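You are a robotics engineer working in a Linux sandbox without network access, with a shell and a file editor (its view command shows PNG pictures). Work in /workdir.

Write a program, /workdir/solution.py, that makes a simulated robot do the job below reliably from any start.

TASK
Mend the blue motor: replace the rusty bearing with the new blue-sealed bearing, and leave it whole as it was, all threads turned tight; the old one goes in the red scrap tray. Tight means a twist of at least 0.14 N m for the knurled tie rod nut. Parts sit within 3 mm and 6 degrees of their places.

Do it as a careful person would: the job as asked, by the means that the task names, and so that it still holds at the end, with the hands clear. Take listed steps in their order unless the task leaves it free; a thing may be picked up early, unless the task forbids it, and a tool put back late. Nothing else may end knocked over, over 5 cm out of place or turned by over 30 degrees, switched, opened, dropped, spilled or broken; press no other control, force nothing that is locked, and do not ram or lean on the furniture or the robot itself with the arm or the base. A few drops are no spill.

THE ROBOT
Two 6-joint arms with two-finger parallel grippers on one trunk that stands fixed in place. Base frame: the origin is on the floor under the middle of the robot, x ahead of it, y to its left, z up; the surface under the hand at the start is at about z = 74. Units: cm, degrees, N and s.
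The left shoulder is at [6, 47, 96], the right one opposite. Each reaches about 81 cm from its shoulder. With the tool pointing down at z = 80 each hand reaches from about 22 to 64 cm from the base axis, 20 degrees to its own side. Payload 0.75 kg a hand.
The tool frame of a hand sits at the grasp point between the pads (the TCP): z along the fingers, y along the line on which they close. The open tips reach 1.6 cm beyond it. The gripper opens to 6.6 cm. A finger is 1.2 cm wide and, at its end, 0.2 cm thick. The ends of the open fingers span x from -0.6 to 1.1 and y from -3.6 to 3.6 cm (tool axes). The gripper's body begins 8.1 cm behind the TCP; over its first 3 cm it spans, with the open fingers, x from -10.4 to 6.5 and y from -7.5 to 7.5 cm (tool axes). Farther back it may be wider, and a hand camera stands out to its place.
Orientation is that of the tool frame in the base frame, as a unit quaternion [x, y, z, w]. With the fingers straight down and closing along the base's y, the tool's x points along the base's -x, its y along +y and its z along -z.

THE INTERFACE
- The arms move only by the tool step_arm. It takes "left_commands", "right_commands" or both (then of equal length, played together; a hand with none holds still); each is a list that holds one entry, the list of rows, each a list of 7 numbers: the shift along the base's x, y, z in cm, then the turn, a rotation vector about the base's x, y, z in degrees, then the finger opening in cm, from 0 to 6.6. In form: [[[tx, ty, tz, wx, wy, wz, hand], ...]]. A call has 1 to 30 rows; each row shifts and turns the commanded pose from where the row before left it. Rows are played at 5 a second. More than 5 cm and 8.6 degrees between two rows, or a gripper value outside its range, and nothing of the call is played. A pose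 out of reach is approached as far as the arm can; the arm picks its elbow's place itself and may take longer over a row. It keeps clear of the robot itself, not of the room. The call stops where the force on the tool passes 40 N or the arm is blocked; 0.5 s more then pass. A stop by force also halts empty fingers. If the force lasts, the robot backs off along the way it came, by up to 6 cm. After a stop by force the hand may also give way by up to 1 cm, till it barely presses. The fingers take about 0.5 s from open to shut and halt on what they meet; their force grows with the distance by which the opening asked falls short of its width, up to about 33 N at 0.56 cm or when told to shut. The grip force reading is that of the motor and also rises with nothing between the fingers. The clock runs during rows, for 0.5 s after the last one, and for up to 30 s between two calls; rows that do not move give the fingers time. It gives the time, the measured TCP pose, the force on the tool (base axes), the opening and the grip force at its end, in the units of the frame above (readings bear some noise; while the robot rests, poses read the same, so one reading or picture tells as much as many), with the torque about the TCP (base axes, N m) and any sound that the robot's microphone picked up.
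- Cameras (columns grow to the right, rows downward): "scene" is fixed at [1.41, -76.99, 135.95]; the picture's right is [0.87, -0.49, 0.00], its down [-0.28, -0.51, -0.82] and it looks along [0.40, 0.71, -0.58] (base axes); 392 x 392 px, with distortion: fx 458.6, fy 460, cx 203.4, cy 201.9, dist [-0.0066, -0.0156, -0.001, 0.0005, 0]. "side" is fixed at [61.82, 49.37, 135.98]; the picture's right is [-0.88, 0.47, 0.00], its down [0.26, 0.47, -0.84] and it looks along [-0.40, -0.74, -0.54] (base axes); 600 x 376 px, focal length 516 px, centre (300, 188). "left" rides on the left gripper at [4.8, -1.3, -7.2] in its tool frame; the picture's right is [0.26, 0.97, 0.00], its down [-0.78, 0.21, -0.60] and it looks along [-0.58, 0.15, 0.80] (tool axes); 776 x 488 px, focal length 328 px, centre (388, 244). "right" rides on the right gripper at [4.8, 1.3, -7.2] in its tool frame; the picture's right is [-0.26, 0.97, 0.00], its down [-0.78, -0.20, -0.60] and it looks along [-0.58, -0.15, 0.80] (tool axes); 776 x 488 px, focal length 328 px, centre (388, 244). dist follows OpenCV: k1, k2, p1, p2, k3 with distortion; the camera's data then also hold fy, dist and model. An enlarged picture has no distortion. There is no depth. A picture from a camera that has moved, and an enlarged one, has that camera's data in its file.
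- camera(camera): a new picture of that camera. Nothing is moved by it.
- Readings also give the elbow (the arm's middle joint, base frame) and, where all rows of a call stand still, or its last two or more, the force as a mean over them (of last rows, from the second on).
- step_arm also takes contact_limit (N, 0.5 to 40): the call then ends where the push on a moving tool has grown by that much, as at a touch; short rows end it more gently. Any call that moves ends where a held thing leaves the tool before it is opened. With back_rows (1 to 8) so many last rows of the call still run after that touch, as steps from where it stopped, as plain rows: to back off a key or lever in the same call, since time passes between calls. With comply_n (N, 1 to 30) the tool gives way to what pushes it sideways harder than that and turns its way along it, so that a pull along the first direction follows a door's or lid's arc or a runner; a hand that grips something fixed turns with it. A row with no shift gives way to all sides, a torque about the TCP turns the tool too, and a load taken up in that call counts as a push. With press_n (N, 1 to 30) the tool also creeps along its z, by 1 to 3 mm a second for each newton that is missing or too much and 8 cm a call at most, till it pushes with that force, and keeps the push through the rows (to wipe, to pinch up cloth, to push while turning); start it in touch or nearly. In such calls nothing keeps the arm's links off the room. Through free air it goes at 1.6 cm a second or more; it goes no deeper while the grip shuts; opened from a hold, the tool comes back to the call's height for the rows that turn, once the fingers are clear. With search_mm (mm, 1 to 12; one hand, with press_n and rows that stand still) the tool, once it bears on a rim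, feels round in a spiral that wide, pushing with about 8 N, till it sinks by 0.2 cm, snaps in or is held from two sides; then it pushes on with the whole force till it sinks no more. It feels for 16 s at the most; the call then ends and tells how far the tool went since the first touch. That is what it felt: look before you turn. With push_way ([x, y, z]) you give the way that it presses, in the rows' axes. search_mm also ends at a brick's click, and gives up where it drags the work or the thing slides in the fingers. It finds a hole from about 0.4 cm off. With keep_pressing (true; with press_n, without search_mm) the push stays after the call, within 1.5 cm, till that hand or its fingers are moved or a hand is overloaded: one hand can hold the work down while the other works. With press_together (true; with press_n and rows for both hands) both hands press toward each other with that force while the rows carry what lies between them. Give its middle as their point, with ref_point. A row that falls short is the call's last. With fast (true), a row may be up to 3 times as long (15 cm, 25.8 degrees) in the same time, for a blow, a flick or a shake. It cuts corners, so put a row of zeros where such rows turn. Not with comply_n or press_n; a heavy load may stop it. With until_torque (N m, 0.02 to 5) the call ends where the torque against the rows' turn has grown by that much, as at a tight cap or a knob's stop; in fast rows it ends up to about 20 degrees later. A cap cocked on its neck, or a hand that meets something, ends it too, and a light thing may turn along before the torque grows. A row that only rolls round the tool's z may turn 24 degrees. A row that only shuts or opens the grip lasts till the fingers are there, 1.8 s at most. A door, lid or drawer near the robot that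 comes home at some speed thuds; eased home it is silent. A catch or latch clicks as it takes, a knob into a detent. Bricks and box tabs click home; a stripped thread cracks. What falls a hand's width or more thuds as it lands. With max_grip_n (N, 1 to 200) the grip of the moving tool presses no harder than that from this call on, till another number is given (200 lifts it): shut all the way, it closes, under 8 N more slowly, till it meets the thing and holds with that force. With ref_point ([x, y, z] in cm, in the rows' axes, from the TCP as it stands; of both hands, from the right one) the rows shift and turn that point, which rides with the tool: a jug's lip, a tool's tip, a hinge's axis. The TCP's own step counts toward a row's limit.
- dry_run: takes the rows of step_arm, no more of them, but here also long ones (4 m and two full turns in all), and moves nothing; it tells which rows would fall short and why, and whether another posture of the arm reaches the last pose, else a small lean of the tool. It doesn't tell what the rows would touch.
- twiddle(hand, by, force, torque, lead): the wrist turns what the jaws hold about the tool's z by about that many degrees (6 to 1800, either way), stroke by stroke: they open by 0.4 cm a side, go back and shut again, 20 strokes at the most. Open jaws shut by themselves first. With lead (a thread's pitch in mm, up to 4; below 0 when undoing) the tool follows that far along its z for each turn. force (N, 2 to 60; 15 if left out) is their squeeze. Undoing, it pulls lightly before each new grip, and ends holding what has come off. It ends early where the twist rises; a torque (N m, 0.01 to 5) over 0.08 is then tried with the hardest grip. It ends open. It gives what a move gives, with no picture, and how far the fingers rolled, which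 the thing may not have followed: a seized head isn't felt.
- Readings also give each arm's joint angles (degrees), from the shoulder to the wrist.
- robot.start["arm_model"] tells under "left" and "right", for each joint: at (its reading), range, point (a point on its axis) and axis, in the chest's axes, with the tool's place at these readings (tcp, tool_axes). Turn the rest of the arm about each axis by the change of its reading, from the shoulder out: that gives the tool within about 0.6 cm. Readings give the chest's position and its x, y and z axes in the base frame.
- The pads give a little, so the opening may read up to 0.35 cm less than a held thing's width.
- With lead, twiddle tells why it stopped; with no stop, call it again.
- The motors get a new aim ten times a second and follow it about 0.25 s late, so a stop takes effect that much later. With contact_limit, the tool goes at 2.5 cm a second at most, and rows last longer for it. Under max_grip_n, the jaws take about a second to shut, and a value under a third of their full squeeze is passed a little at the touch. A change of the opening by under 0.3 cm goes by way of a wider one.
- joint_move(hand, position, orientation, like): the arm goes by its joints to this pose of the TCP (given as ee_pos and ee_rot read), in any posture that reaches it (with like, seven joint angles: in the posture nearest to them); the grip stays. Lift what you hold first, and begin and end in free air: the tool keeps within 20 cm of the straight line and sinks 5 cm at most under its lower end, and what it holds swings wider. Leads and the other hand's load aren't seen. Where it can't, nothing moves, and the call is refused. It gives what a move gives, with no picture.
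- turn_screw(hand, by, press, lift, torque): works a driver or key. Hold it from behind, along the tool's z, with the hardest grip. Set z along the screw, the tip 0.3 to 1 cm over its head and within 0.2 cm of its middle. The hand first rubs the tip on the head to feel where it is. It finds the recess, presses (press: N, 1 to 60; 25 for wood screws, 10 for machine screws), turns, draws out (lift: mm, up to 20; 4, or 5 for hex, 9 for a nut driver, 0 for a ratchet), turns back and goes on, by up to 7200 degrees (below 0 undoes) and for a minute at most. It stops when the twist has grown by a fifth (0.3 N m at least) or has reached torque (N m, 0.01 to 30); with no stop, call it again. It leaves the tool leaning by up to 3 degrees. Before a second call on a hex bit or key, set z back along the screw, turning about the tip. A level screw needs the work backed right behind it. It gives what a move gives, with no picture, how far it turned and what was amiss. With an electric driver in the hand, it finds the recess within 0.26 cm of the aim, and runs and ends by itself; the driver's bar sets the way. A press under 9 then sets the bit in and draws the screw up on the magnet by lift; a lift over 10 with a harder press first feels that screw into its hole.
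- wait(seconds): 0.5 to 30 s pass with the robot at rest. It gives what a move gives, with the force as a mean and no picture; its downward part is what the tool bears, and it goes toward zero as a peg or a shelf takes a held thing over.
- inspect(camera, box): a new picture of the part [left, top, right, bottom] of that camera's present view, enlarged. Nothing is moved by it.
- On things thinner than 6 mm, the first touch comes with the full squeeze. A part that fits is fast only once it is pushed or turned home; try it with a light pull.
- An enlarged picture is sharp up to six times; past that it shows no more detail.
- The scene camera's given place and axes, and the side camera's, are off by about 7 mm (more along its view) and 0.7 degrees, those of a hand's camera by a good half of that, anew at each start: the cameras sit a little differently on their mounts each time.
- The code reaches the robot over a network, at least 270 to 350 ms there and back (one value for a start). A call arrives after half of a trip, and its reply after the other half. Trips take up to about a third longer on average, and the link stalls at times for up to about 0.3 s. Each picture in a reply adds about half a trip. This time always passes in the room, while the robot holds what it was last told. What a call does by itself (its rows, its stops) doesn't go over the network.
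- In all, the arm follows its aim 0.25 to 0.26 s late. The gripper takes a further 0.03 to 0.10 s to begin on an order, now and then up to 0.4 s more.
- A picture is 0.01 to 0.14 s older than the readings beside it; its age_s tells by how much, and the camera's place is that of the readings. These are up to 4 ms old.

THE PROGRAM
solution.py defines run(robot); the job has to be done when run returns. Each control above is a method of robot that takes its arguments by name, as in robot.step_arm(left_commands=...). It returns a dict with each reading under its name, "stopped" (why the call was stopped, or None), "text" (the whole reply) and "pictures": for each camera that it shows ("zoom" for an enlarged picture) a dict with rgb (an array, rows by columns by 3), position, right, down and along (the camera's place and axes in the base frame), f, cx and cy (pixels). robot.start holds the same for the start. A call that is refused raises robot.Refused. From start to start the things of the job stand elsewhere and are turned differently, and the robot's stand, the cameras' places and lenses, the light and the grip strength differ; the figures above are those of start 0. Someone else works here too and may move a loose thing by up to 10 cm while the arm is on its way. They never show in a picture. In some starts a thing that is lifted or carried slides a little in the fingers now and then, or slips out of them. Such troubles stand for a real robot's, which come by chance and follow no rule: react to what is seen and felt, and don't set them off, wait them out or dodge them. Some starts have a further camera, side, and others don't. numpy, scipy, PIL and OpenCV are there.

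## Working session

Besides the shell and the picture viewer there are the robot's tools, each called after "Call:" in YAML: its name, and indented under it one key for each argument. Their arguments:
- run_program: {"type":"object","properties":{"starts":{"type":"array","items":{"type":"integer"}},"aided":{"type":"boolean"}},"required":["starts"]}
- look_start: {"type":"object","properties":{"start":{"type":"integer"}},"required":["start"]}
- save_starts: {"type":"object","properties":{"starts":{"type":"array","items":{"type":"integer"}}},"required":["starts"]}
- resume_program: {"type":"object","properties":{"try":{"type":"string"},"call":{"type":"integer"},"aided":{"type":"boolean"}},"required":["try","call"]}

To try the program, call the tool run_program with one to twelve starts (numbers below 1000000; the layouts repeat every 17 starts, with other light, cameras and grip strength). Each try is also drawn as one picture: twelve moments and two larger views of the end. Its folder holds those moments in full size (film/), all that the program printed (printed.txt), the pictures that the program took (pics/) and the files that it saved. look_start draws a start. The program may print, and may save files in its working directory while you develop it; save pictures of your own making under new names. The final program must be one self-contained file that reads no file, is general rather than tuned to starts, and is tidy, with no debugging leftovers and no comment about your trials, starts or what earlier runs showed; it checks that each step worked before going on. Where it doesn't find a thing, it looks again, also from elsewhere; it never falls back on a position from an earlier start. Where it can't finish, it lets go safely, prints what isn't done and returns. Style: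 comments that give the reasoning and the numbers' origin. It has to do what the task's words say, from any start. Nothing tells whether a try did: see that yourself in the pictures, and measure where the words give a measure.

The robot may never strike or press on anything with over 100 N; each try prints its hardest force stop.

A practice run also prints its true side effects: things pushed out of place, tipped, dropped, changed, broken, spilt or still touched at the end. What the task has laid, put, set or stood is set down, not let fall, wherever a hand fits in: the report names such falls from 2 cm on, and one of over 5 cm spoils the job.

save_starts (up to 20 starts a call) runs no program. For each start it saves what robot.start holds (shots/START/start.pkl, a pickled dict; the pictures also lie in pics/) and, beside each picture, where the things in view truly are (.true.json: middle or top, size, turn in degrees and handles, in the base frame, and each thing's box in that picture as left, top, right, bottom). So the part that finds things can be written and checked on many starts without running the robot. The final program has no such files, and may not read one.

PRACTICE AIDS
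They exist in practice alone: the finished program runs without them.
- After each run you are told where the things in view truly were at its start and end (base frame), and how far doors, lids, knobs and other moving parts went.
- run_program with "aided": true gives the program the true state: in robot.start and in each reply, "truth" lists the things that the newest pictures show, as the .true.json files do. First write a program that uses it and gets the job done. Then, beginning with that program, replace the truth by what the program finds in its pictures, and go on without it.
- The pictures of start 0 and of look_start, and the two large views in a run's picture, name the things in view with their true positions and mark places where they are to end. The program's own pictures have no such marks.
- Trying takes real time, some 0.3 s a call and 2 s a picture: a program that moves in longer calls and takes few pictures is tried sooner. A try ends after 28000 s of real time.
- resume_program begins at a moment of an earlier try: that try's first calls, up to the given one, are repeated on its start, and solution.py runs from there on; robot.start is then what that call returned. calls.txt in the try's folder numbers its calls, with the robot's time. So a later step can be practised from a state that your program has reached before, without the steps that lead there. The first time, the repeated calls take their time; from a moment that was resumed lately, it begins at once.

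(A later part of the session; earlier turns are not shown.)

```bash
cd /workdir && wc -l src/*.py && cat src/a_head.py src/b_arm.py
```

```text
   39 src/a_head.py
  169 src/b_arm.py
  122 src/c_view.py
  132 src/d_fit.py
  193 src/e_shapes.py
  104 src/f_hand.py
   87 src/g_bench.py
  613 src/h_job.py
 1459 total
from copy import copy
from dataclasses import dataclass

import cv2
import numpy as np
from scipy.spatial.transform import Rotation

UP = np.array([0.0, 0.0, 1.0])
DOWN = np.diag([-1.0, 1.0, -1.0])   # tool pointing down, closing along the base's y


class Trouble(Exception):
    """A step did not work."""


def turn(vector):
    """Rotation matrix of a rotation vector in degrees."""
    return cv2.Rodrigues(np.radians(np.asarray(vector, float)))[0]


def turn_vector(matrix):
    return Rotation.from_matrix(matrix).as_rotvec(degrees=True)


def norm(vector):
    return float(np.linalg.norm(vector))


def wrap(angle, period=360.0):
    return (angle + period / 2) % period - period / 2


def leaning(yaw, lean):
    """The tool pointing down, then leant about its closing line (camera side down) and turned about the vertical."""
    return turn(UP * yaw) @ turn([0.0, -lean, 0.0]) @ DOWN


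def heading(vector):
    return float(np.degrees(np.arctan2(vector[1], vector[0])))
class Chain:
    """Kinematics of one arm, from the robot's own arm model."""

    def __init__(self, start, side):
        model = start["arm_model"][side]
        chest = np.array(start["chest position"], float)
        self.home = np.array(model["at"], float)[JOINTS]
        self.points = np.array(model["point"], float)[JOINTS] + chest
        axes = np.array(model["axis"], float)[JOINTS]
        self.axes = axes / np.linalg.norm(axes, axis=1)[:, None]
        self.tcp = np.array(model["tcp"], float) + chest
        self.tool = Rotation.from_matrix(np.array(model["tool_axes"], float).T).as_matrix()
        self.shoulder = self.points[1]

    def forward(self, q):
        """Place, orientation and Jacobian (cm and degrees per degree) of the tool."""
        rot, shift, axes, points = np.eye(3), np.zeros(3), [], []
        for axis, point, angle in zip(self.axes, self.points, q - self.home):
            axes.append(rot @ axis)
            points.append(rot @ point + shift)
            step = turn(axis * angle)
            shift = shift + rot @ (point - step @ point)
            rot = rot @ step
        place, axes = rot @ self.tcp + shift, np.array(axes)
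        levers = np.cross(axes, place - np.array(points)).T
        return place, rot @ self.tool, np.vstack([np.radians(levers), axes.T])

    def inverse(self, place, rot, q):
        q = np.array(q, float)
        for _ in range(40):
            now, now_rot, jacobian = self.forward(q)
            miss = np.r_[place - now, turn_vector(rot @ now_rot.T)]
            if np.abs(miss).max() < 1e-3:
                break
            step = np.linalg.solve(jacobian.T @ jacobian + 1e-5 * np.eye(6), jacobian.T @ miss)
            q += step * min(1.0, 12.0 / np.abs(step).max())
            q[2] = max(q[2], STRAIGHTEST_ELBOW)
        return q


JOINTS = [0, 1, 3, 4, 5, 6]   # the third of the seven readings is no joint of this arm
STRAIGHTEST_ELBOW = 6.0
SAG = np.array([0.0, 2.4, 1.3, 0.0, 4.0, 0.0])
FRICTION = np.array([0.14, 0.10, 0.38, 0.12, 0.10, 0.15])
FRICTION_BY_LEVER = np.array([0.0, 1.45, 0.0, 0.0, 0.0, 0.0])
GIVE = np.degrees(1.0 / np.array([65.0, 400.0, 300.0, 15.0, 55.0, 15.0]))
WORTH_MOVING = np.array([0.05, 0.06, 0.08, 0.15, 0.12, 0.25])
LEARNING = np.array([0.3, 0.6, 0.6, 0.3, 0.3, 0.2])


class Arm:
    """One arm: moves that make up for the sag and the friction of its joints."""

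    def __init__(self, robot, side):
        self.robot, self.side = robot, side
        self.chain = Chain(robot.start, side)
        self.lag = {-1: np.zeros(6), 1: np.zeros(6)}
        self.aim, self.opening, self.clicks = None, 6.6, 0
        self.read(robot.start)

    def read(self, reply):
        value = lambda name: np.array(reply[f"{self.side}_{name}"], float)
        self.place = value("ee_pos")
        self.rot = Rotation.from_quat(value("ee_rot")).as_matrix()
        self.joints = value("joint angles")
        self.q = self.chain.inverse(self.place, self.rot, self.joints[JOINTS])
        self.width = float(value("gripper_width"))
        self.force = value("mean force" if f"{self.side}_mean force" in reply else "force")
        self.torque = value("ft_torque")
        self.stopped = reply.get("stopped")
        if self.stopped or any(name.startswith(f"{self.side} hand out of reach") for name in reply):
            self.aim = None
        self.clicks += any(sound in str(reply.get("heard")) for sound in ("click", "snap"))

    def jump(self, place, rot, **options):
        """Go by the joints. This also sets the robot's commanded pose outright."""
        self.aim = (np.round(place, 2), rot)
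        self.read(self.robot.joint_move(hand=self.side, position=self.aim[0].tolist(),
                                        orientation=Rotation.from_matrix(rot).as_quat().tolist(), **options))

    def anchor(self):
        """After a stop the commanded pose isn't known: command the one that holds the arm where it is."""
        try:
            self.jump(*self.aim_for(self.q), like=self.joints.tolist())
        except self.robot.Refused:
            self.aim = None
        return self.aim or self.aim_for(self.q)

    def play(self, poses, **options):
        """Command these (place, orientation, opening) in turn. False if the robot stopped."""
        rows, aims = [], [self.aim or self.anchor()]
        for place, rot, opening in poses:
            shift, spin = place - aims[-1][0], turn_vector(rot @ aims[-1][1].T)
            pure_roll = norm(shift) < 0.01 and norm(np.cross(spin, rot[:, 2])) < 0.05
            parts = int(max(1, np.ceil(norm(shift) / 4.8), np.ceil(norm(spin) / (23.95 if pure_roll else 8.4))))
            for left in range(parts, 0, -1):
                # The robot takes rows in hundredths; left unrounded, its commanded pose drifts off ours.
                old_place, old_rot = aims[-1]
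                row = np.round(np.r_[place - old_place, turn_vector(rot @ old_rot.T)] / left, 2)
                rows.append([*row.tolist(), round(opening, 2)])
                aims.append((old_place + row[:3], turn(row[3:]) @ old_rot))
        self.aim = aims[-1]
        for first in range(0, len(rows), 30):
            batch = rows[first:first + 30]
            self.read(self.robot.step_arm(**{f"{self.side}_commands": [batch]}, **options))
            self.opening = batch[-1][6]
            if self.stopped:
                return False
        return True

    def lead(self, q, way, push=None):
        """How far the joints' aims must lie beyond q for them to get there, moving that way."""
        levers = np.degrees(self.chain.forward(q)[2][:3]) / 100.0
        friction = FRICTION + FRICTION_BY_LEVER * np.abs(levers[2])
        learnt = (self.lag[1] * (1 + way) + self.lag[-1] * (1 - way)) / 2
        lead = SAG * levers[2] + friction * way + learnt
        return lead if push is None else lead + GIVE * (levers.T @ push)

    def aim_for(self, q, way=np.zeros(6), push=None):
        return self.chain.forward(q + self.lead(q, way, push))[:2]

    def glide(self, place, rot=None, pace=2.5, push=None, opening=None, rest=1, learn=False, **options):
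        """One straight move, of at most pace cm a row, that ends gently."""
        place = np.array(place, float)
        rot = self.rot if rot is None else rot
        opening = self.opening if opening is None else opening
        origin, origin_rot, origin_q = self.place, self.rot, self.q
        spin = turn_vector(rot @ origin_rot.T)
        count = int(max(1, np.ceil(norm(place - origin) / pace), np.ceil(norm(spin) / 7.5)))
        shares = np.cumsum([0.5] + [1.0] * (count - 1) + [0.3, 0.2] if count > 1 else [0.6, 0.4]) / count
        shares /= shares[-1]
        poses, q, passed, way = [], origin_q, origin_q, np.zeros(6)
        for share in shares:
            q = self.chain.inverse(origin + share * (place - origin), turn(share * spin) @ origin_rot, q)
            moving = np.abs(q - passed) > WORTH_MOVING
            way, passed = np.where(moving, np.sign(q - passed), way), np.where(moving, q, passed)
            poses.append((*self.aim_for(q, way, push), opening))
        done = self.play(poses + poses[-1:] * rest, **options)
        if done and learn and self.aim and norm(place - self.place) < 1.0:
            for sign in (-1, 1):
                self.lag[sign] = np.clip(self.lag[sign] + LEARNING * (q - self.q) * (way == sign), -0.6, 0.6)
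        return done

    def move(self, place, rot, within=None, **options):
        """A move through free air, corrected until the tool lies within so many cm of the place."""
        far_off = 0
        for _ in range(5 if within else 1):
            if not self.glide(place, rot, learn=bool(within), **options):
                raise Trouble(f"the {self.side} arm was stopped: {self.stopped}")
            miss = norm((self.place - place) * [1.0, 1.0, 0.6])
            if not within or miss < within and norm(turn_vector(rot @ self.rot.T)) < 0.8:
                return
            if miss > 1.0:
                self.aim, far_off = None, far_off + 1
            if far_off > 1:
                raise Trouble(f"the {self.side} arm stays {miss:.1f} cm off its aim")

    def grip(self, opening, rows=3, roll=0.0, pace=23.9, push=None, squeeze=200.0):
        """Open or shut the fingers where the hand stands, then roll."""
        pose = self.aim_for(self.q, push=push)
        self.spin(roll, pace, pose, [(*pose, self.opening)] + [(*pose, opening)] * rows, max_grip_n=squeeze)

    def spin(self, roll, pace=23.9, pose=None, before=(), **options):
        """Roll anticlockwise (seen from above) about the commanded tool axis, so that only the last joint moves."""
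        place, rot = pose or self.aim or self.anchor()
        opening, count = before[-1][2] if before else self.opening, int(np.ceil(abs(roll) / pace))
        poses = [(place, turn(-rot[:, 2] * roll * k / count) @ rot, opening) for k in range(1, count + 1)]
        if not self.play([*before, *poses], **options):
            raise Trouble(f"the {self.side} arm was stopped: {self.stopped}")
```

```bash
cd /workdir && cat src/c_view.py src/d_fit.py
```

```text
class Pose:
    """A frame: for a part, the middle of its foot with z along its axis."""

    def __init__(self, place, rot=np.eye(3), quality=1.0):
        self.place, self.rot, self.quality = np.array(place, float), rot, quality

    def at(self, points):
        return np.asarray(points, float) @ self.rot.T + self.place

    def __matmul__(self, inner):
        return Pose(self.at(inner.place), self.rot @ inner.rot, inner.quality)

    def inverse(self):
        return Pose(-self.place @ self.rot, self.rot.T)

    def shifted(self, shift):
        return Pose(self.place + shift, self.rot, self.quality)

    def spun(self, angle):
        return Pose(self.place, self.rot @ turn(UP * angle), self.quality)

    def spun_toward(self, other, period):
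        """This frame, turned about its axis by whole periods (freely for none) to come nearest to another."""
        between = self.rot.T @ other.rot
        angle = heading([between[0, 0] + between[1, 1], between[1, 0] - between[0, 1]])
        return self.spun(angle - wrap(angle, period) if period else angle)

    def tilt(self):
        return float(np.degrees(np.arccos(np.clip(self.rot[2, 2], -1.0, 1.0))))

    def levelling(self):
        """The least turn that stands this frame upright."""
        axis = np.cross(self.rot[:, 2], UP)
        return turn(axis / max(norm(axis), 1e-9) * self.tilt())

    def upright(self):
        return Pose(self.place, self.levelling() @ self.rot, self.quality)


def camera_pose(picture):
    axes = np.array([picture["right"], picture["down"], picture["along"]], float)
    return Pose(picture["position"], Rotation.from_matrix(axes.T).as_matrix())


class View:
    """A picture with its camera. The fixed cameras' distortion is about a pixel and is left out."""

    def __init__(self, picture, camera=None):
        camera = camera or camera_pose(picture)
        self.rgb = np.asarray(picture["rgb"], np.float32)
        self.place, self.axes = camera.place, camera.rot.T
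        self.f, self.centre = float(picture["f"]), np.array([picture["cx"], picture["cy"]], float)
        self.open = np.ones(self.rgb.shape[:2], np.float32)
        self.blurs = {}

    def project(self, points):
        local = (points - self.place) @ self.axes.T
        return self.centre + self.f * local[..., :2] / np.maximum(local[..., 2:], 0.5)

    def blurred(self, sigma):
        if sigma not in self.blurs:
            self.blurs[sigma] = cv2.GaussianBlur(self.rgb, (0, 0), sigma)
        return self.blurs[sigma]

    def cover(self, corners):
        """Leave out what a convex body hides."""
        hull = cv2.convexHull(self.project(corners).astype(np.int32))
        cv2.fillConvexPoly(self.open, hull, 0.0)

    def shows(self, pixels):
        return sample(self.open, pixels, 0.0) > 0.99

    def tone(self, weights):
        """A mix of the colours' logarithms: its steps don't depend on brightness or colour cast."""
        if "log" not in self.blurs:
            self.blurs["log"] = np.log(self.blurred(0.8) + 12.0)
        return np.where(self.open > 0, self.blurs["log"] @ np.asarray(weights, np.float32), np.float32("nan"))


def sample(image, pixels, outside=None):
    """Values of an image between its pixels."""
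    flat = pixels.reshape(-1, 2) - 0.5
    grid = np.zeros((-(-len(flat) // 512) * 512, 2), np.float32)
    grid[:len(flat)] = np.clip(flat, -9.0, 2000.0)
    border = cv2.BORDER_REPLICATE if outside is None else cv2.BORDER_CONSTANT
    values = cv2.remap(image, grid.reshape(-1, 512, 2), None, cv2.INTER_LINEAR,
                       borderMode=border, borderValue=outside or 0.0)
    return values.reshape(len(grid), -1)[:len(flat)].reshape(pixels.shape[:-1] + image.shape[2:])


def grid(middle, reaches, step):
    """Points round a middle, as far as the reaches along x, y and z."""
    counts = np.ceil(np.asarray(reaches) / step)
    axes = [np.arange(-count, count + 1) for count in counts]
    return middle + np.stack(np.meshgrid(*axes, indexing="ij"), -1).reshape(-1, 3) * step


def scan(views, weights, inner, outer, places):
    """For each place, how clearly the tone drops from an outline's inner points to its outer ones."""
    score = np.zeros(len(places))
    for view in views:
        tone = view.tone(weights)
        for pair in zip(inner, outer):
            high, low = (sample(tone, view.project(places + point), np.nan) for point in pair)
            step = np.nan_to_num(high - low)
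            score += np.clip(step, -1.0, 1.0) + 0.05 * np.clip(step, 0.0, 2.0)
    return score / len(inner)


def find_edges(image, pixels, normals, contrasts, reach):
    """Offset and strength of the best edge along each normal."""
    steps = np.arange(-reach - 1.5, reach + 1.51, 0.5)
    profile = sample(image, pixels[:, None] + normals[:, None] * steps[:, None])
    slope, steps = profile[:, 2:] - profile[:, :-2], steps[1:-1]
    strength = np.where(contrasts.any(1)[:, None], np.einsum("nsc,nc->ns", slope, contrasts),
                        np.linalg.norm(slope, axis=2))
    peaks = (strength[:, 1:-1] >= strength[:, :-2]) & (strength[:, 1:-1] >= strength[:, 2:])
    best = np.argmax(strength[:, 1:-1] * peaks * np.exp(-0.5 * (steps[1:-1] / (0.7 * reach)) ** 2), axis=1)
    rows = np.arange(len(best))
    before, peak, after = (strength[rows, best + k] for k in range(3))
    fine = np.clip(0.25 * (before - after) / np.minimum(before - 2 * peak + after, -1e-6), -0.5, 0.5)
    return steps[best + 1] + fine, peak * peaks[rows, best]
ANY = np.zeros(3)
BRIGHT = np.ones(3) / 3 ** 0.5
BLUE = np.array([-0.6, 0.0, 0.8])
YELLOW = np.array([0.55, 0.25, -0.8])
NEAR, FAR, BOTH = 1, -1, 0
CLEAR_EDGE = 5.0


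def circle(radius, height, count):
    angles = (np.arange(count) + 0.25) * 2 * np.pi / count
    return np.c_[radius * np.cos(angles), radius * np.sin(angles), np.full(count, float(height))]


def ring(radius, height, contrast=ANY, half=BOTH, count=48, middle=(0.0, 0.0)):
    """A level circular edge; contrast is the change of colour across it, going outward."""
    out = circle(1.0, 0.0, count)
    return np.c_[out * radius + [*middle, height], np.cross(UP, out), out, np.tile([*contrast, half], (count, 1))]


def line(start, end, out, contrast=ANY, count=6):
    """A straight edge; contrast is the change of colour across it, going the way of out."""
    start, end = np.array(start, float), np.array(end, float)
    rest = np.r_[(end - start) / norm(end - start), out, contrast, BOTH]
    return np.c_[np.linspace(start, end, count), np.tile(rest, (count, 1))]


def spokes(inner, outer, width, height, contrast, angles, count=6):
    """Both edges of the tops of radial bars."""
    edges = np.vstack([line([inner, side * width / 2, height], [outer, side * width / 2, height], [0, side, 0],
                            contrast, count) for side in (-1, 1)])
    return np.vstack([np.c_[(edges[:, :9].reshape(-1, 3) @ turn(UP * angle).T).reshape(-1, 9), edges[:, 9:]]
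                      for angle in angles])


def hidden(points, eye, solids):
    """Which points lie behind one of the upright cylinders (radius, foot, top) on the part's axis."""
    behind = np.zeros(len(points), bool)
    way = eye - points
    for radius, foot, top in solids:
        ends = np.sort((np.array([foot + 0.02, top - 0.02]) - points[:, 2:]) / way[:, 2:], axis=1).clip(0.0, 1.0)
        nearest = -np.sum(points[:, :2] * way[:, :2], axis=1) / np.sum(way[:, :2] ** 2, axis=1)
        nearest = points[:, :2] + way[:, :2] * nearest.clip(ends[:, 0], ends[:, 1])[:, None]
        behind |= (ends[:, 1] > ends[:, 0]) & (np.linalg.norm(nearest, axis=1) < radius)
    return behind


def edges_in_view(view, edges, solids, pose):
    """The edge points that the picture should show: place, pixel, normal in the picture, contrast."""
    points = pose.at(edges[:, :3])
    pixels = view.project(points)
    along = view.project(points + 0.01 * edges[:, 3:6] @ pose.rot.T) - pixels
    out = view.project(points + 0.01 * edges[:, 6:9] @ pose.rot.T) - pixels
    normals = along[:, ::-1] * [1.0, -1.0] / np.maximum(np.linalg.norm(along, axis=1), 1e-9)[:, None]
    normals *= np.sign(np.sum(normals * out, axis=1))[:, None]
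    eye = pose.inverse().at(view.place)
    facing = np.sum((eye - edges[:, :3]) * edges[:, 6:9], axis=1) * edges[:, 12] >= 0
    seen = facing & view.shows(pixels) & ~hidden(edges[:, :3], eye, solids)
    return points[seen], pixels[seen], normals[seen], edges[seen, 9:12]


def fit_edges(view, edges, solids, guess, tilt_doubt, yaw_doubt=5.0, first_reach=0.25, grain=0.012):
    """Pull a model's edges onto the picture's. The quality is the share of them that met one."""
    pose = Pose(guess.place, guess.rot, 0.0)
    scale = view.f / max((pose.at(edges[:, :3].mean(axis=0)) - view.place) @ view.axes[2], 3.0)
    noise = max(0.5, grain * scale)
    image = view.blurred(round(float(np.clip(noise, 0.8, 3.0)), 1))
    doubts = np.array([1.0, 1.0, 1.0, tilt_doubt, tilt_doubt, yaw_doubt])
    for reach in np.geomspace(first_reach, 0.04 + 2 * grain, 7):
        points, pixels, normals, contrasts = edges_in_view(view, edges, solids, pose)
        if len(points) < 20:
            return Pose(pose.place, pose.rot, 0.0)
        offsets, strengths = find_edges(image, pixels, normals, contrasts, max(2.0, reach * scale))
        strengths *= max(1.0, min(noise, 3.0))
        depths = (points - view.place) @ view.axes[2]
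        sideways = np.sum(normals * (pixels - view.centre), axis=1) / view.f
        slopes = np.c_[normals, -sideways] @ view.axes * (view.f / depths)[:, None]
        jacobian = np.c_[slopes, np.radians(np.cross(points - pose.place, slopes))]
        drift = np.r_[pose.place - guess.place, turn_vector(pose.rot @ guess.rot.T)]
        step = np.zeros(6)
        for width in np.geomspace(max(noise, 0.4 * reach * scale), max(noise, 0.12 * reach * scale), 5):
            weights = np.clip(strengths / CLEAR_EDGE, 0.0, 1.0) / (1 + ((offsets - jacobian @ step) / width) ** 2) ** 2
            weights *= 30.0 / len(points) / noise ** 2
            step = np.linalg.solve(jacobian.T @ (jacobian * weights[:, None]) + np.diag(doubts ** -2),
                                   jacobian.T @ (weights * offsets) - drift / doubts ** 2)
        met = (np.abs(offsets - jacobian @ step) < 1.6 * noise) & (strengths > 0.4 * CLEAR_EDGE)
        pose = Pose(pose.place + step[:3], turn(step[3:]) @ pose.rot, met.sum() / max(len(met), 0.3 * len(edges)))
    return pose


def best_spin(view, marks, solids, pose, angles):
    """The turn about its own axis that lays a part's marks on the picture's edges."""
    reach = max(1.0, 0.06 * view.f / norm(pose.place - view.place))

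    def clearness(angle):
        _, pixels, normals, contrasts = edges_in_view(view, marks, solids, pose.spun(angle))
        if not len(pixels):
            return 0.0
        return np.clip(find_edges(view.blurred(0.8), pixels, normals, contrasts, reach)[1], 0.0, 2 * CLEAR_EDGE).sum()
    return pose.spun(max(angles, key=clearness))


def finger_edges(width):
    """The outline of both fingers as the hand's camera sees it, in the tool frame."""
    edges = []
    for side in (-1, 1):
        pad = side * (width / 2 + 0.01)
        near, far, back = np.array([[0.837, pad, 1.6], [-0.109, pad, 1.6], [0.837, pad + side * 0.223, 1.6]])
        up_pad, up_back = np.array([[-0.338, side * 0.088, -1.0], [0.209, side * 0.415, -1.0]])
        edges += [line(0.85 * near + 0.15 * far, 0.15 * near + 0.85 * far, [0, -side * 0.7, 0.7], BRIGHT, 8),
                  line(far + 0.1 * up_pad, far + 2.5 * up_pad, [-0.7, -side * 0.7, 0], BRIGHT, 14),
                  line(back + 0.1 * up_back, back + 1.6 * up_back, [0.7, side * 0.7, 0], BRIGHT, 12)]
    return np.vstack(edges)


def finger_corners(width, side):
    """Corners of a convex body round one finger, in the tool frame."""
    corners = [(0.9, -0.03, 1.66), (-0.17, -0.03, 1.66), (0.9, 0.28, 1.66), (-0.17, 0.28, 1.66),
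               (1.9, 0.3, -3.0), (-1.75, 0.3, -3.0), (1.9, 2.3, -3.0), (-1.75, 2.3, -3.0),
               (2.0, 5.5, -5.5), (-4.0, 5.5, -5.5), (-3.6, 0.45, -6.5)]
    return np.array([(x, side * (width / 2 + y), z) for x, y, z in corners])


def find_camera(picture, stated, width):
    """Where the hand's camera truly sits in the tool frame, from the fingers in its picture."""
    view, edges = View(picture, stated), finger_edges(width)
    view.rgb = np.clip(view.rgb.max(axis=2, keepdims=True), 35.0, 90.0).repeat(3, axis=2)
    places = grid(np.zeros(3), [1.5, 1.2, 1.8], 0.1)
    across = 0.15 * edges[:, 6:9]
    score = scan([view], -BRIGHT, edges[:, :3] - across, edges[:, :3] + across, places)
    fingers = fit_edges(view, edges, [], Pose(places[np.argmax(score)]), 0.2, 0.2, 0.15)
    camera = fingers.inverse() @ stated
    return Pose(camera.place, camera.rot, fingers.quality)
```

```bash
cd /workdir && cat src/e_shapes.py src/f_hand.py
```

```text
@dataclass(eq=False)
class Shape:
    name: str
    radius: float
    height: float
    tone: tuple                  # weights of the colours' logarithms that make it stand out by 1 or more
    outline: tuple               # pairs of points, just inside and just outside
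    spins: tuple = (0.0,)        # turns at which the outline is tried
    rim: np.ndarray = None       # the edges that are fitted first
    details: np.ndarray = None   # the other round edges
    marks: np.ndarray = None     # the edges that show its turn
    period: float = 0.0          # the marks repeat after so many degrees
    solids: tuple = ()           # what hides edges
    grain: float = 0.012         # how rough its edges are
    width: float = 0.0           # the opening read when it is held
    tip: float = 0.0             # height of the fingertips over its foot when it is held
    bite: float = 0.33           # the tool's x on its axis: the middle of the pads
    entry: float = 0.0           # height over its seat at which its foot meets the motor
    play: float = 0.2            # how far off its seat's axis it may come and still enter
    clicks: bool = False
    levels: float = 0.0          # doubt of the tilt that a fit gives; 0 where it is too small to level by

    def middle(self, pose):
        return pose.at(UP * self.height / 2)

    def grasp(self, yaw, lean):
        """The tool in the part's frame. It leans only about the closing line, so the pads lie flat."""
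        rot = leaning(yaw, lean)
        bite = rot @ [self.bite, 0.0, 1.1]
        lowest = min(rot[2] @ [x, 0.0, 1.6] for x in (-0.11, 0.84))
        return Pose([-bite[0], -bite[1], self.tip - lowest], rot)


SEEN, SURE = 0.5, 0.63


def round_outline(*rings, count=16):
    return tuple(np.vstack([circle(ring_[k], ring_[2], count) for ring_ in rings]) for k in (0, 1))


def straight_outline(corners, margin, count):
    """Pairs of points along the sides between these corners, which run anticlockwise round a flat face."""
    corners, pairs = np.array(corners, float), []
    normal = np.cross(corners[1] - corners[0], corners[2] - corners[1])
    for start, end in zip(corners, corners[1:]):
        out = np.cross(end - start, normal)
        points = start + np.linspace(0.15, 0.85, count)[:, None] * (end - start)
        pairs.append([points - margin * out / norm(out), points + margin * out / norm(out)])
    return tuple(np.concatenate(pairs, axis=1))


COWL = Shape(
    "cowl", 6.15, 7.8, (-1.7, 0.0, 1.7), round_outline((5.5, 6.7, 6.4)),
    rim=ring(6.0, 6.46, -BLUE, FAR),
    details=np.vstack([ring(4.96, 6.24, BLUE, NEAR)]
                      + [ring(radius - 0.116, 6.5, BLUE, NEAR, 36) for radius in (2.32, 3.015, 3.71, 4.405)]
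                      + [ring(radius + 0.116, 6.5, -BLUE, FAR, 36) for radius in (2.32, 3.015, 3.71, 4.405)]),
    marks=spokes(2.67, 4.06, 0.26, 6.5, -BLUE, range(0, 360, 30), 3), period=30.0, solids=((1.65, 6.3, 7.8),),
    width=3.28, tip=6.65, entry=6.0, clicks=True, levels=0.4)
FAN = Shape(
    "fan", 4.8, 2.7, (3.0, 3.0, -6.0), round_outline((4.2, 5.4, 0.3)),
    rim=np.vstack([ring(4.77, 0.33, -YELLOW, FAR), ring(4.77, 0.12, -YELLOW, NEAR)]),
    details=np.vstack([ring(1.185, 2.65, ANY, FAR, 24), ring(1.2, 2.65, -BRIGHT, NEAR, 24)]),
    marks=spokes(2.3, 4.4, 0.19, 1.4, -BRIGHT, range(0, 360, 45)), period=45.0, solids=((1.15, 0.0, 2.6),),
    width=2.23, tip=1.55, entry=2.1, clicks=True, levels=0.5)
NUT = Shape(
    "nut", 1.1, 2.05, (-2.5, 5.0, -2.5), round_outline((0.7, 1.5, 1.9), count=12),
    rim=np.vstack([ring(1.075, 1.96, -YELLOW, FAR, 71), ring(1.075, 0.96, -YELLOW, NEAR, 71)]),
    details=np.vstack([ring(0.317, 2.0, ANY, BOTH, 36), ring(1.045, 2.0, ANY, NEAR, 71)]), grain=0.025,
    width=2.07, tip=0.75, bite=0.1, entry=1.35, play=0.12)
SHIELD = Shape(
    "end shield", 5.6, 2.0, (2.0, 2.0, 2.0), round_outline((5.2, 6.0, 0.55), (1.3, 0.4, 1.9)),
    rim=np.vstack([ring(5.62, 0.58, ANY, FAR), ring(5.62, 0.0, ANY, NEAR)]),
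    details=np.vstack([ring(2.088, 1.93, ANY, FAR), ring(2.0, 1.93, ANY, NEAR), ring(0.767, 1.93, BRIGHT, NEAR, 24)]),
    marks=np.vstack([spokes(2.5, 4.8, 0.345, 0.65, BRIGHT, (50, 90, 130, 230, 270, 310))]
                    + [ring(0.333, 0.58, BRIGHT, count=12, middle=(x, 0.0)) for x in (-4.5, 4.5)]),
    period=180.0, solids=((1.95, 0.0, 1.85),), width=4.12, tip=0.85, entry=5.0, levels=0.4)
OLD_BEARING = Shape(
    "rusty bearing", 1.6, 1.0, (3.0, -3.0, 0.0), round_outline((1.15, 2.1, 0.9), (1.15, 0.2, 0.9), count=12),
    rim=np.vstack([ring(1.6, 0.93, ANY, FAR), ring(1.6, 0.0, ANY, NEAR)]),
    details=np.vstack([ring(1.4, 0.9, BRIGHT), ring(0.837, 0.9, -BRIGHT), ring(0.603, 0.9, ANY, NEAR)]),
    width=3.04, tip=0.2, entry=4.6, levels=1.0)
NEW_BEARING = Shape(
    "new bearing", 1.6, 1.0, (-1.25, -1.25, 2.5), round_outline((1.1, 1.8, 0.9), (1.1, 0.4, 0.9), count=12),
    rim=np.vstack([ring(1.372, 0.88, -BLUE), ring(0.85, 0.88, BLUE)]),
    details=np.vstack([ring(1.6, 0.93, ANY, FAR), ring(1.6, 0.0, ANY, NEAR), ring(0.6, 0.88, ANY, NEAR)]),
    width=3.04, tip=0.2, entry=4.6, levels=0.8)
BEARINGS = (OLD_BEARING, NEW_BEARING)
STATOR = Shape(
    "open motor", 4.5, 0.1, (3.0, -3.0, 0.0), round_outline((3.5, 4.8, -0.6), (3.0, 1.85, -0.8)),
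    rim=ring(4.23, -0.5, BRIGHT, count=72), details=ring(2.17, -0.7, -BRIGHT), solids=((0.55, -0.4, 4.2),))
TRAY = Shape(
    "scrap tray", 7.8, 3.0, (1.3, -1.3, 0.0),
    straight_outline([(6, 5, 3), (-6, 5, 3), (-6, -5, 3), (6, -5, 3), (6, 5, 3)], 0.9, 4), tuple(range(0, 180, 12)))
MOTOR = Shape("motor", 9.5, 17.4, (-1.7, 0.0, 1.7),
              round_outline((4.5, 8.0, 16.0), (4.5, 8.0, 11.0), (4.5, 8.5, 5.0), count=12))
LEAFLET = Shape(
    "leaflet", 23.0, 26.5, (3.2, 1.5, -2.2),
    straight_outline([(5.5, 21, 26.5), (-9.4, 21, 0), (-9.4, -21, 0), (5.5, -21, 26.5)], 1.8, 8), tuple(range(-36, 37, 4)))


def spot(views, shape, places):
    """The place and turn at which a shape's outline stands out most."""
    best = Pose(places[0], quality=0.0)
    for spin in shape.spins:
        rot = turn(UP * spin)
        score = scan(views, shape.tone, shape.outline[0] @ rot.T, shape.outline[1] @ rot.T, places)
        if score.max() > best.quality:
            best = Pose(places[np.argmax(score)], rot, float(score.max()))
    return best


def scan_step(shape):
    return norm(shape.outline[0][0] - shape.outline[1][0]) / 3


def fit_shape(view, shape, guess, tilt_doubt, spin_doubt, solids=()):
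    """A part's pose from a rough one: first by its rim, then by all its edges."""
    solids = shape.solids + tuple(solids)
    rough = fit_edges(view, shape.rim, solids, guess, tilt_doubt, 0.1, 1.5 * scan_step(shape), 2 * shape.grain)
    edges = np.vstack([shape.rim, shape.details])
    pose = fit_edges(view, edges, solids, Pose(rough.place, guess.rot if tilt_doubt < 1 else rough.rot),
                     tilt_doubt, 0.1, 0.25, shape.grain)
    reach = min(spin_doubt, shape.period / 2)
    for _ in range(int(np.ceil(reach / 50.0))):
        pose = best_spin(view, shape.marks, solids, pose, np.arange(-reach, reach, 1.0))
        pose = fit_edges(view, np.vstack([edges, shape.marks]), solids, pose, tilt_doubt, 3.0, 0.15, shape.grain)
    return pose


def best_fit(poses):
    """The best of these fits; they are made in turn till one is clearly right."""
    best = Pose(np.zeros(3), quality=-1.0)
    for pose in poses:
        best = max(best, pose, key=lambda each: each.quality)
        if best.quality > SURE:
            break
    return best


NUT_BODY = ((0.63, 0.0, 1.0), (1.07, 1.0, 2.0))
NUT_TILTS, ANY_TILTS = (0.0, 66.0, 90.0, 180.0), (0.0, 15.0, 32.0, 50.0)


def nut_hull():
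    return np.vstack([circle(radius, height, 24) for radius, *heights in NUT_BODY for height in heights])


def nut_edges(view, pose):
    """The edges that this picture shows of a nut that lies any way round."""
    eye, edges = pose.inverse().at(view.place), [ring(0.317, height, count=16) for height in (0.0, 2.0)]
    for radius, foot, top in NUT_BODY:
        for height, way in ((foot, -1.0), (top, 1.0)):
            edges.append(ring(radius, height, count=int(45 * radius)))
            edges[-1][:, 8] = way
        for side in (-1, 1):
            out = turn(UP * (heading(eye) + side * np.degrees(np.arccos(min(1.0, radius / norm(eye[:2]))))))[:, 0]
            edges.append(line(radius * out + UP * (foot + 0.1), radius * out + UP * (top - 0.1), out, count=8))
    edges = np.vstack(edges)
    return edges[~hidden(edges[:, :3], eye, [(radius - 0.04, foot, top) for radius, foot, top in NUT_BODY])]


def fit_tilted(view, shape, pose, tilt_doubt):
    """A part's pose from a rough one, where it need not be upright."""
    if shape is not NUT:
        return fit_shape(view, shape, fit_shape(view, shape, pose, tilt_doubt, 0.0), tilt_doubt / 2, 180.0)
    for reach in (0.4, 0.2, 0.15):
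        pose = fit_edges(view, nut_edges(view, pose), (), pose, tilt_doubt, 12.0, reach, shape.grain)
    return pose


def fit_fallen(view, shape, middles, tilts, tilt_doubt):
    """The pose of a part that may have fallen over, with its middle near one of these places."""
    guesses = []
    for tilt in tilts:
        tries = []
        for way in np.arange(0.0, 360.0, 20.0) if tilt % 180 else [0.0]:
            rot = turn(turn(UP * way) @ [0.0, tilt, 0.0])
            foot = -rot[:, 2] * shape.height / 2
            inner, outer = (points @ rot.T for points in shape.outline)
            if shape is NUT:
                pose = Pose(middles.mean(axis=0) + foot, rot)
                edges, eye = nut_edges(view, pose), pose.inverse().at(view.place)
                beyond = 2 * (edges[:, :3] + 0.05 * edges[:, 6:9]) - eye
                outline = edges[~hidden(beyond, eye, NUT_BODY)][::4, :3] @ rot.T + foot
                inner, outer = 0.75 * outline - foot, 1.3 * outline - foot
            score = scan([view], shape.tone, inner, outer, middles + foot)
            tries.append(Pose(middles[np.argmax(score)] + foot, rot, score.max()))
        guesses += sorted(tries, key=lambda pose: -pose.quality)[:5]

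    def merit(pose):
        return pose.quality - 0.2 * np.abs(middles[:, 2] - shape.middle(pose)[2]).min()
    return max((fit_tilted(view, shape, guess, tilt_doubt) for guess in guesses), key=merit)
WRIST, ARM_LENGTH = 19.97, 60.59
LEAST_REACH, EASY_REACH, FULL_REACH = 27.5, 58.8, 60.2
PAD = np.array([0.33, 0.0, 1.1])
BODY = np.array([(x, y, -8.1) for x in np.linspace(-10.4, 6.5, 6) for y in np.linspace(-7.5, 7.5, 6)]
                + [(x, y, -6.3) for x in (3.5, 6.5) for y in (-3.5, 0.0, 3.5)]
                + [(x, y, z) for x in (-8.0, 0.0, 6.0) for y in (-6.0, 0.0, 6.0) for z in (-13.0, -19.0)])


class Hand(Arm):
    """An arm with its camera. Its poses are levelled: the slant of its readings is taken out."""

    def __init__(self, robot, side):
        super().__init__(robot, side)
        self.levellings = [(self.place, np.zeros(3), 4.0)]
        self.first_picture = robot.start["pictures"][side]
        self.stated_camera = self.tool.inverse() @ camera_pose(self.first_picture)
        self.camera = find_camera(self.first_picture, self.stated_camera, self.width)
        self.resting = False
        self.part = self.grasp = None

    @property
    def tool(self):
        return Pose(self.place, self.slant(self.place)[0] @ self.rot)

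    def slant(self, place):
        """The turn from the read tool to the true one at a place, and its doubt, from the nearest levellings."""
        places, slants, doubts = map(np.array, zip(*self.levellings))
        doubts = np.hypot(doubts, np.linalg.norm(places - place, axis=1) / 15.0)
        return turn(turn(UP * self.azimuth(place)) @ np.average(slants, 0, doubts ** -4)), doubts.min()

    def holds(self, shape):
        return self.opening == 0.0 and abs(self.width - shape.width) < 0.3

    def azimuth(self, place):
        return heading(place - self.chain.shoulder)

    def distance(self, place):
        return norm((place - self.chain.shoulder)[:2])

    def upright(self, place, roll=0.0):
        """The tool pointing down at a place; with no roll, its camera is on the shoulder's side."""
        return Pose(place, turn(UP * (self.azimuth(place) + roll)) @ DOWN)

    def roll(self, tool):
        return wrap(heading(np.cross(tool.rot[:, 1], UP)) - self.azimuth(tool.place))

    def stretch(self, tool):
        return norm(tool.place - WRIST * self.slant(tool.place)[0].T @ tool.rot[:, 2] - self.chain.shoulder)

    def wrist_angles(self, tool):
        """How far the wrist bends down from the forearm, in the arm's plane, and how far it rolls."""
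        wrist = tool.place - WRIST * tool.rot[:, 2] - self.chain.shoulder
        dip = np.arccos(min(1.0, norm(wrist) / ARM_LENGTH)) - np.arcsin(wrist[2] / norm(wrist))
        rot = (turn(UP * heading(wrist)) @ turn([0.0, np.degrees(dip), 0.0])).T @ tool.rot
        hinge = np.cross([1.0, 0.0, 0.0], rot[:, 2]) @ rot
        return heading([rot[0, 2], -rot[2, 2]]), heading([hinge[1], -hinge[0]])

    def corners(self, tool, opening):
        """Points on the outside of the fingers, the gripper's body and the camera."""
        fingers = [(x, side * (opening / 2 + 0.25 + 0.415 * back), 1.6 - back) for side in (-1, 1)
                   for back in (0.0, 1.5, 3.0, 5.0, 7.0) for x in (-0.2 - 0.34 * back, 0.9 + 0.21 * back)]
        return tool.at(np.vstack([fingers, BODY]))

    def go(self, tool, **options):
        """Move to a pose; at the end of its reach the tool leans outward about its tips as far as it must."""
        self.resting = False
        tips = tool.at([0.0, 0.0, 1.6])
        lean = turn(turn(UP * self.azimuth(tips)) @ [0.0, -0.25, 0.0])
        for _ in range(160):
            if self.stretch(tool) <= FULL_REACH:
                break
            tool = Pose(tips + lean @ (tool.place - tips), lean @ tool.rot)
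        else:
            raise Trouble(f"the {self.side} arm doesn't reach there")
        self.move(tool.place, self.slant(tool.place)[0].T @ tool.rot, **options)
        if self.part and not self.holds(self.part.shape):
            raise Trouble(f"the {self.part.shape.name} has left the fingers")

    def view(self, points=None):
        """A new picture, enlarged round these points, without what the fingers hide."""
        camera = self.tool @ self.camera
        size = np.array(np.shape(self.first_picture["rgb"])[1::-1])
        share = 1.0
        if points is not None:
            pixels = View(self.first_picture, camera).project(points).clip(0.0, size)
            share = max(1 / 6, *(np.ptp(pixels, axis=0) / size))
        if share > 0.9:
            picture = self.robot.camera(camera=self.side)["pictures"][self.side]
        else:
            corner = np.clip((pixels.min(axis=0) + pixels.max(axis=0) - share * size) / 2, 0.0, (1 - share) * size)
            box = [int(v) for v in (*corner, *(corner + share * size))]
            picture = self.robot.inspect(camera=self.side, box=box)["pictures"]["zoom"]
        view = View(picture, camera)
        for side in (-1, 1):
            view.cover(self.tool.at(finger_corners(self.width, side)))
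        return view

    def level(self, pose, doubt):
        """Learn the slant from how an upright part seems to lean. Gives the part's upright pose."""
        before = self.tool
        if doubt:
            slant = turn_vector(pose.levelling() @ before.rot @ self.rot.T)
            self.levellings.append((self.place, turn(-UP * self.azimuth(self.place)) @ slant, doubt))
        return (self.tool @ before.inverse() @ pose).upright()
```

```bash
cd /workdir && cat src/g_bench.py
```

```text
TABLE = 74.0
PLATFORM_EDGE, PLATFORM_TOP = 18.0, 82.0
MOTOR_BODIES = ((10.0, 0.8), (9.3, 8.5), (6.6, 10.0), (4.8, 12.0), (1.5, 15.0))
SHAFT_TOP = 15.0
ASKEW = 7.0


class Part:
    """A loose thing and what is known about it."""

    def __init__(self, shape, pose=None, on_motor=False):
        self.shape, self.pose, self.on_motor = shape, pose, on_motor
        self.seat = self.hand = self.last = None
        self.undone, self.started, self.fallen = 0.0, False, False

    def seated(self):
        """Whether it stands on its shaft or rod, not just anywhere on the motor."""
        return self.on_motor and self.pose.tilt() < ASKEW and (
            not self.seat or norm((self.pose.place - self.seat.place)[:2]) < 1.0)

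    def hull(self, margin=0.0, pose=None):
        radius = self.shape.radius + margin
        return (pose or self.pose).at(np.vstack([circle(radius, 0.0, 12), circle(radius, self.shape.height, 12)]))


class Bench:
    """What stands on the table, and where there is room."""

    def __init__(self):
        self.motor = self.leaflet = None
        self.parts, self.views = [], []

    def bodies(self, without=(), motor=True):
        """Upright cylinders (foot, radius, top) round all things but the leaflet."""
        bodies = []
        for part in self.parts:
            if part.pose and part not in without and (motor or not part.on_motor or part.shape is NUT):
                middle, hull = part.shape.middle(part.pose), part.hull()
                bodies.append((np.r_[middle[:2], hull[:, 2].min()],
                               np.linalg.norm((hull - middle)[:, :2], axis=1).max(), hull[:, 2].max()))
        if motor:
            bodies += [(self.motor.place, radius, self.motor.place[2] + top) for radius, top in MOTOR_BODIES]
        return bodies

    def gap(self, points, bodies):
        """How far these points keep from the bodies, the robot's platform and the leaflet's face."""
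        gaps = [np.maximum(np.linalg.norm((points - foot)[:, :2], axis=1) - radius, points[:, 2] - top)
                for foot, radius, top in bodies]
        gaps.append(np.maximum(points[:, 0] - PLATFORM_EDGE, points[:, 2] - PLATFORM_TOP))
        if self.leaflet:
            x, y, z = self.leaflet.inverse().at(points).T
            gaps.append(np.maximum(0.49 * z - 0.87 * (x + 10.0), np.abs(y) - 23.0))
        return float(np.min(gaps))

    def clear_height(self, start, end, hanging, radius, without):
        """How high the TCP must be between two places, with a load that hangs so far under it."""
        height, way = TABLE + hanging + 1.5, (end - start)[:2]
        for foot, body_radius, top in self.bodies(without):
            share = np.clip((foot - start)[:2] @ way / max(way @ way, 1e-6), 0.0, 1.0)
            gap = norm((foot - start)[:2] - share * way) - body_radius
            if gap < max(14.0, radius + 1.5):
                height = max(height, top + 1.5 + (hanging if gap < radius + 1.5 else -5.0))
        return height

    def mask(self, view, part):
        """Leave out of a picture the known things that hide the table or may be taken for this part."""
        view = copy(view)
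        view.open = view.open.copy()
        for foot, radius, top in self.bodies([part]):
            low = top < foot[2] + (4.0 if part.shape is NUT and radius > 3.0 else 0.9)
            if not low and radius != MOTOR_BODIES[1][0]:
                view.cover(foot + np.vstack([circle(radius + 0.3, 0.0, 12), circle(radius + 0.3, top - foot[2], 12)]))
        if self.leaflet:
            view.cover(self.leaflet.at([(x, y, z) for y in (-23, 23) for x, z in ((-10, 0), (10, 0), (5, 28))]))
        return view

    def bare(self, place, radius):
        """Whether the overviews showed nothing but table round this place."""
        points = place + np.vstack([circle(ring_, 0.0, int(5 * ring_)) for ring_ in np.arange(0.7, radius, 1.0)])
        bare = np.zeros(len(points), bool)
        for view in self.views:
            image, around = view.blurred(0.8), view.project(grid(self.motor.place, [24, 24, 0], 3.0))
            table = np.median(sample(image, around)[view.shows(around)], axis=0)
            pixels = view.project(points)
            ratio = np.log((sample(image, pixels) + 12.0) / (table + 12.0))
            bare |= view.shows(pixels) & (np.ptp(ratio, axis=1) < 0.12) & (np.abs(ratio.mean(axis=1)) < 0.45)
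        return bare.mean() > 0.97
```

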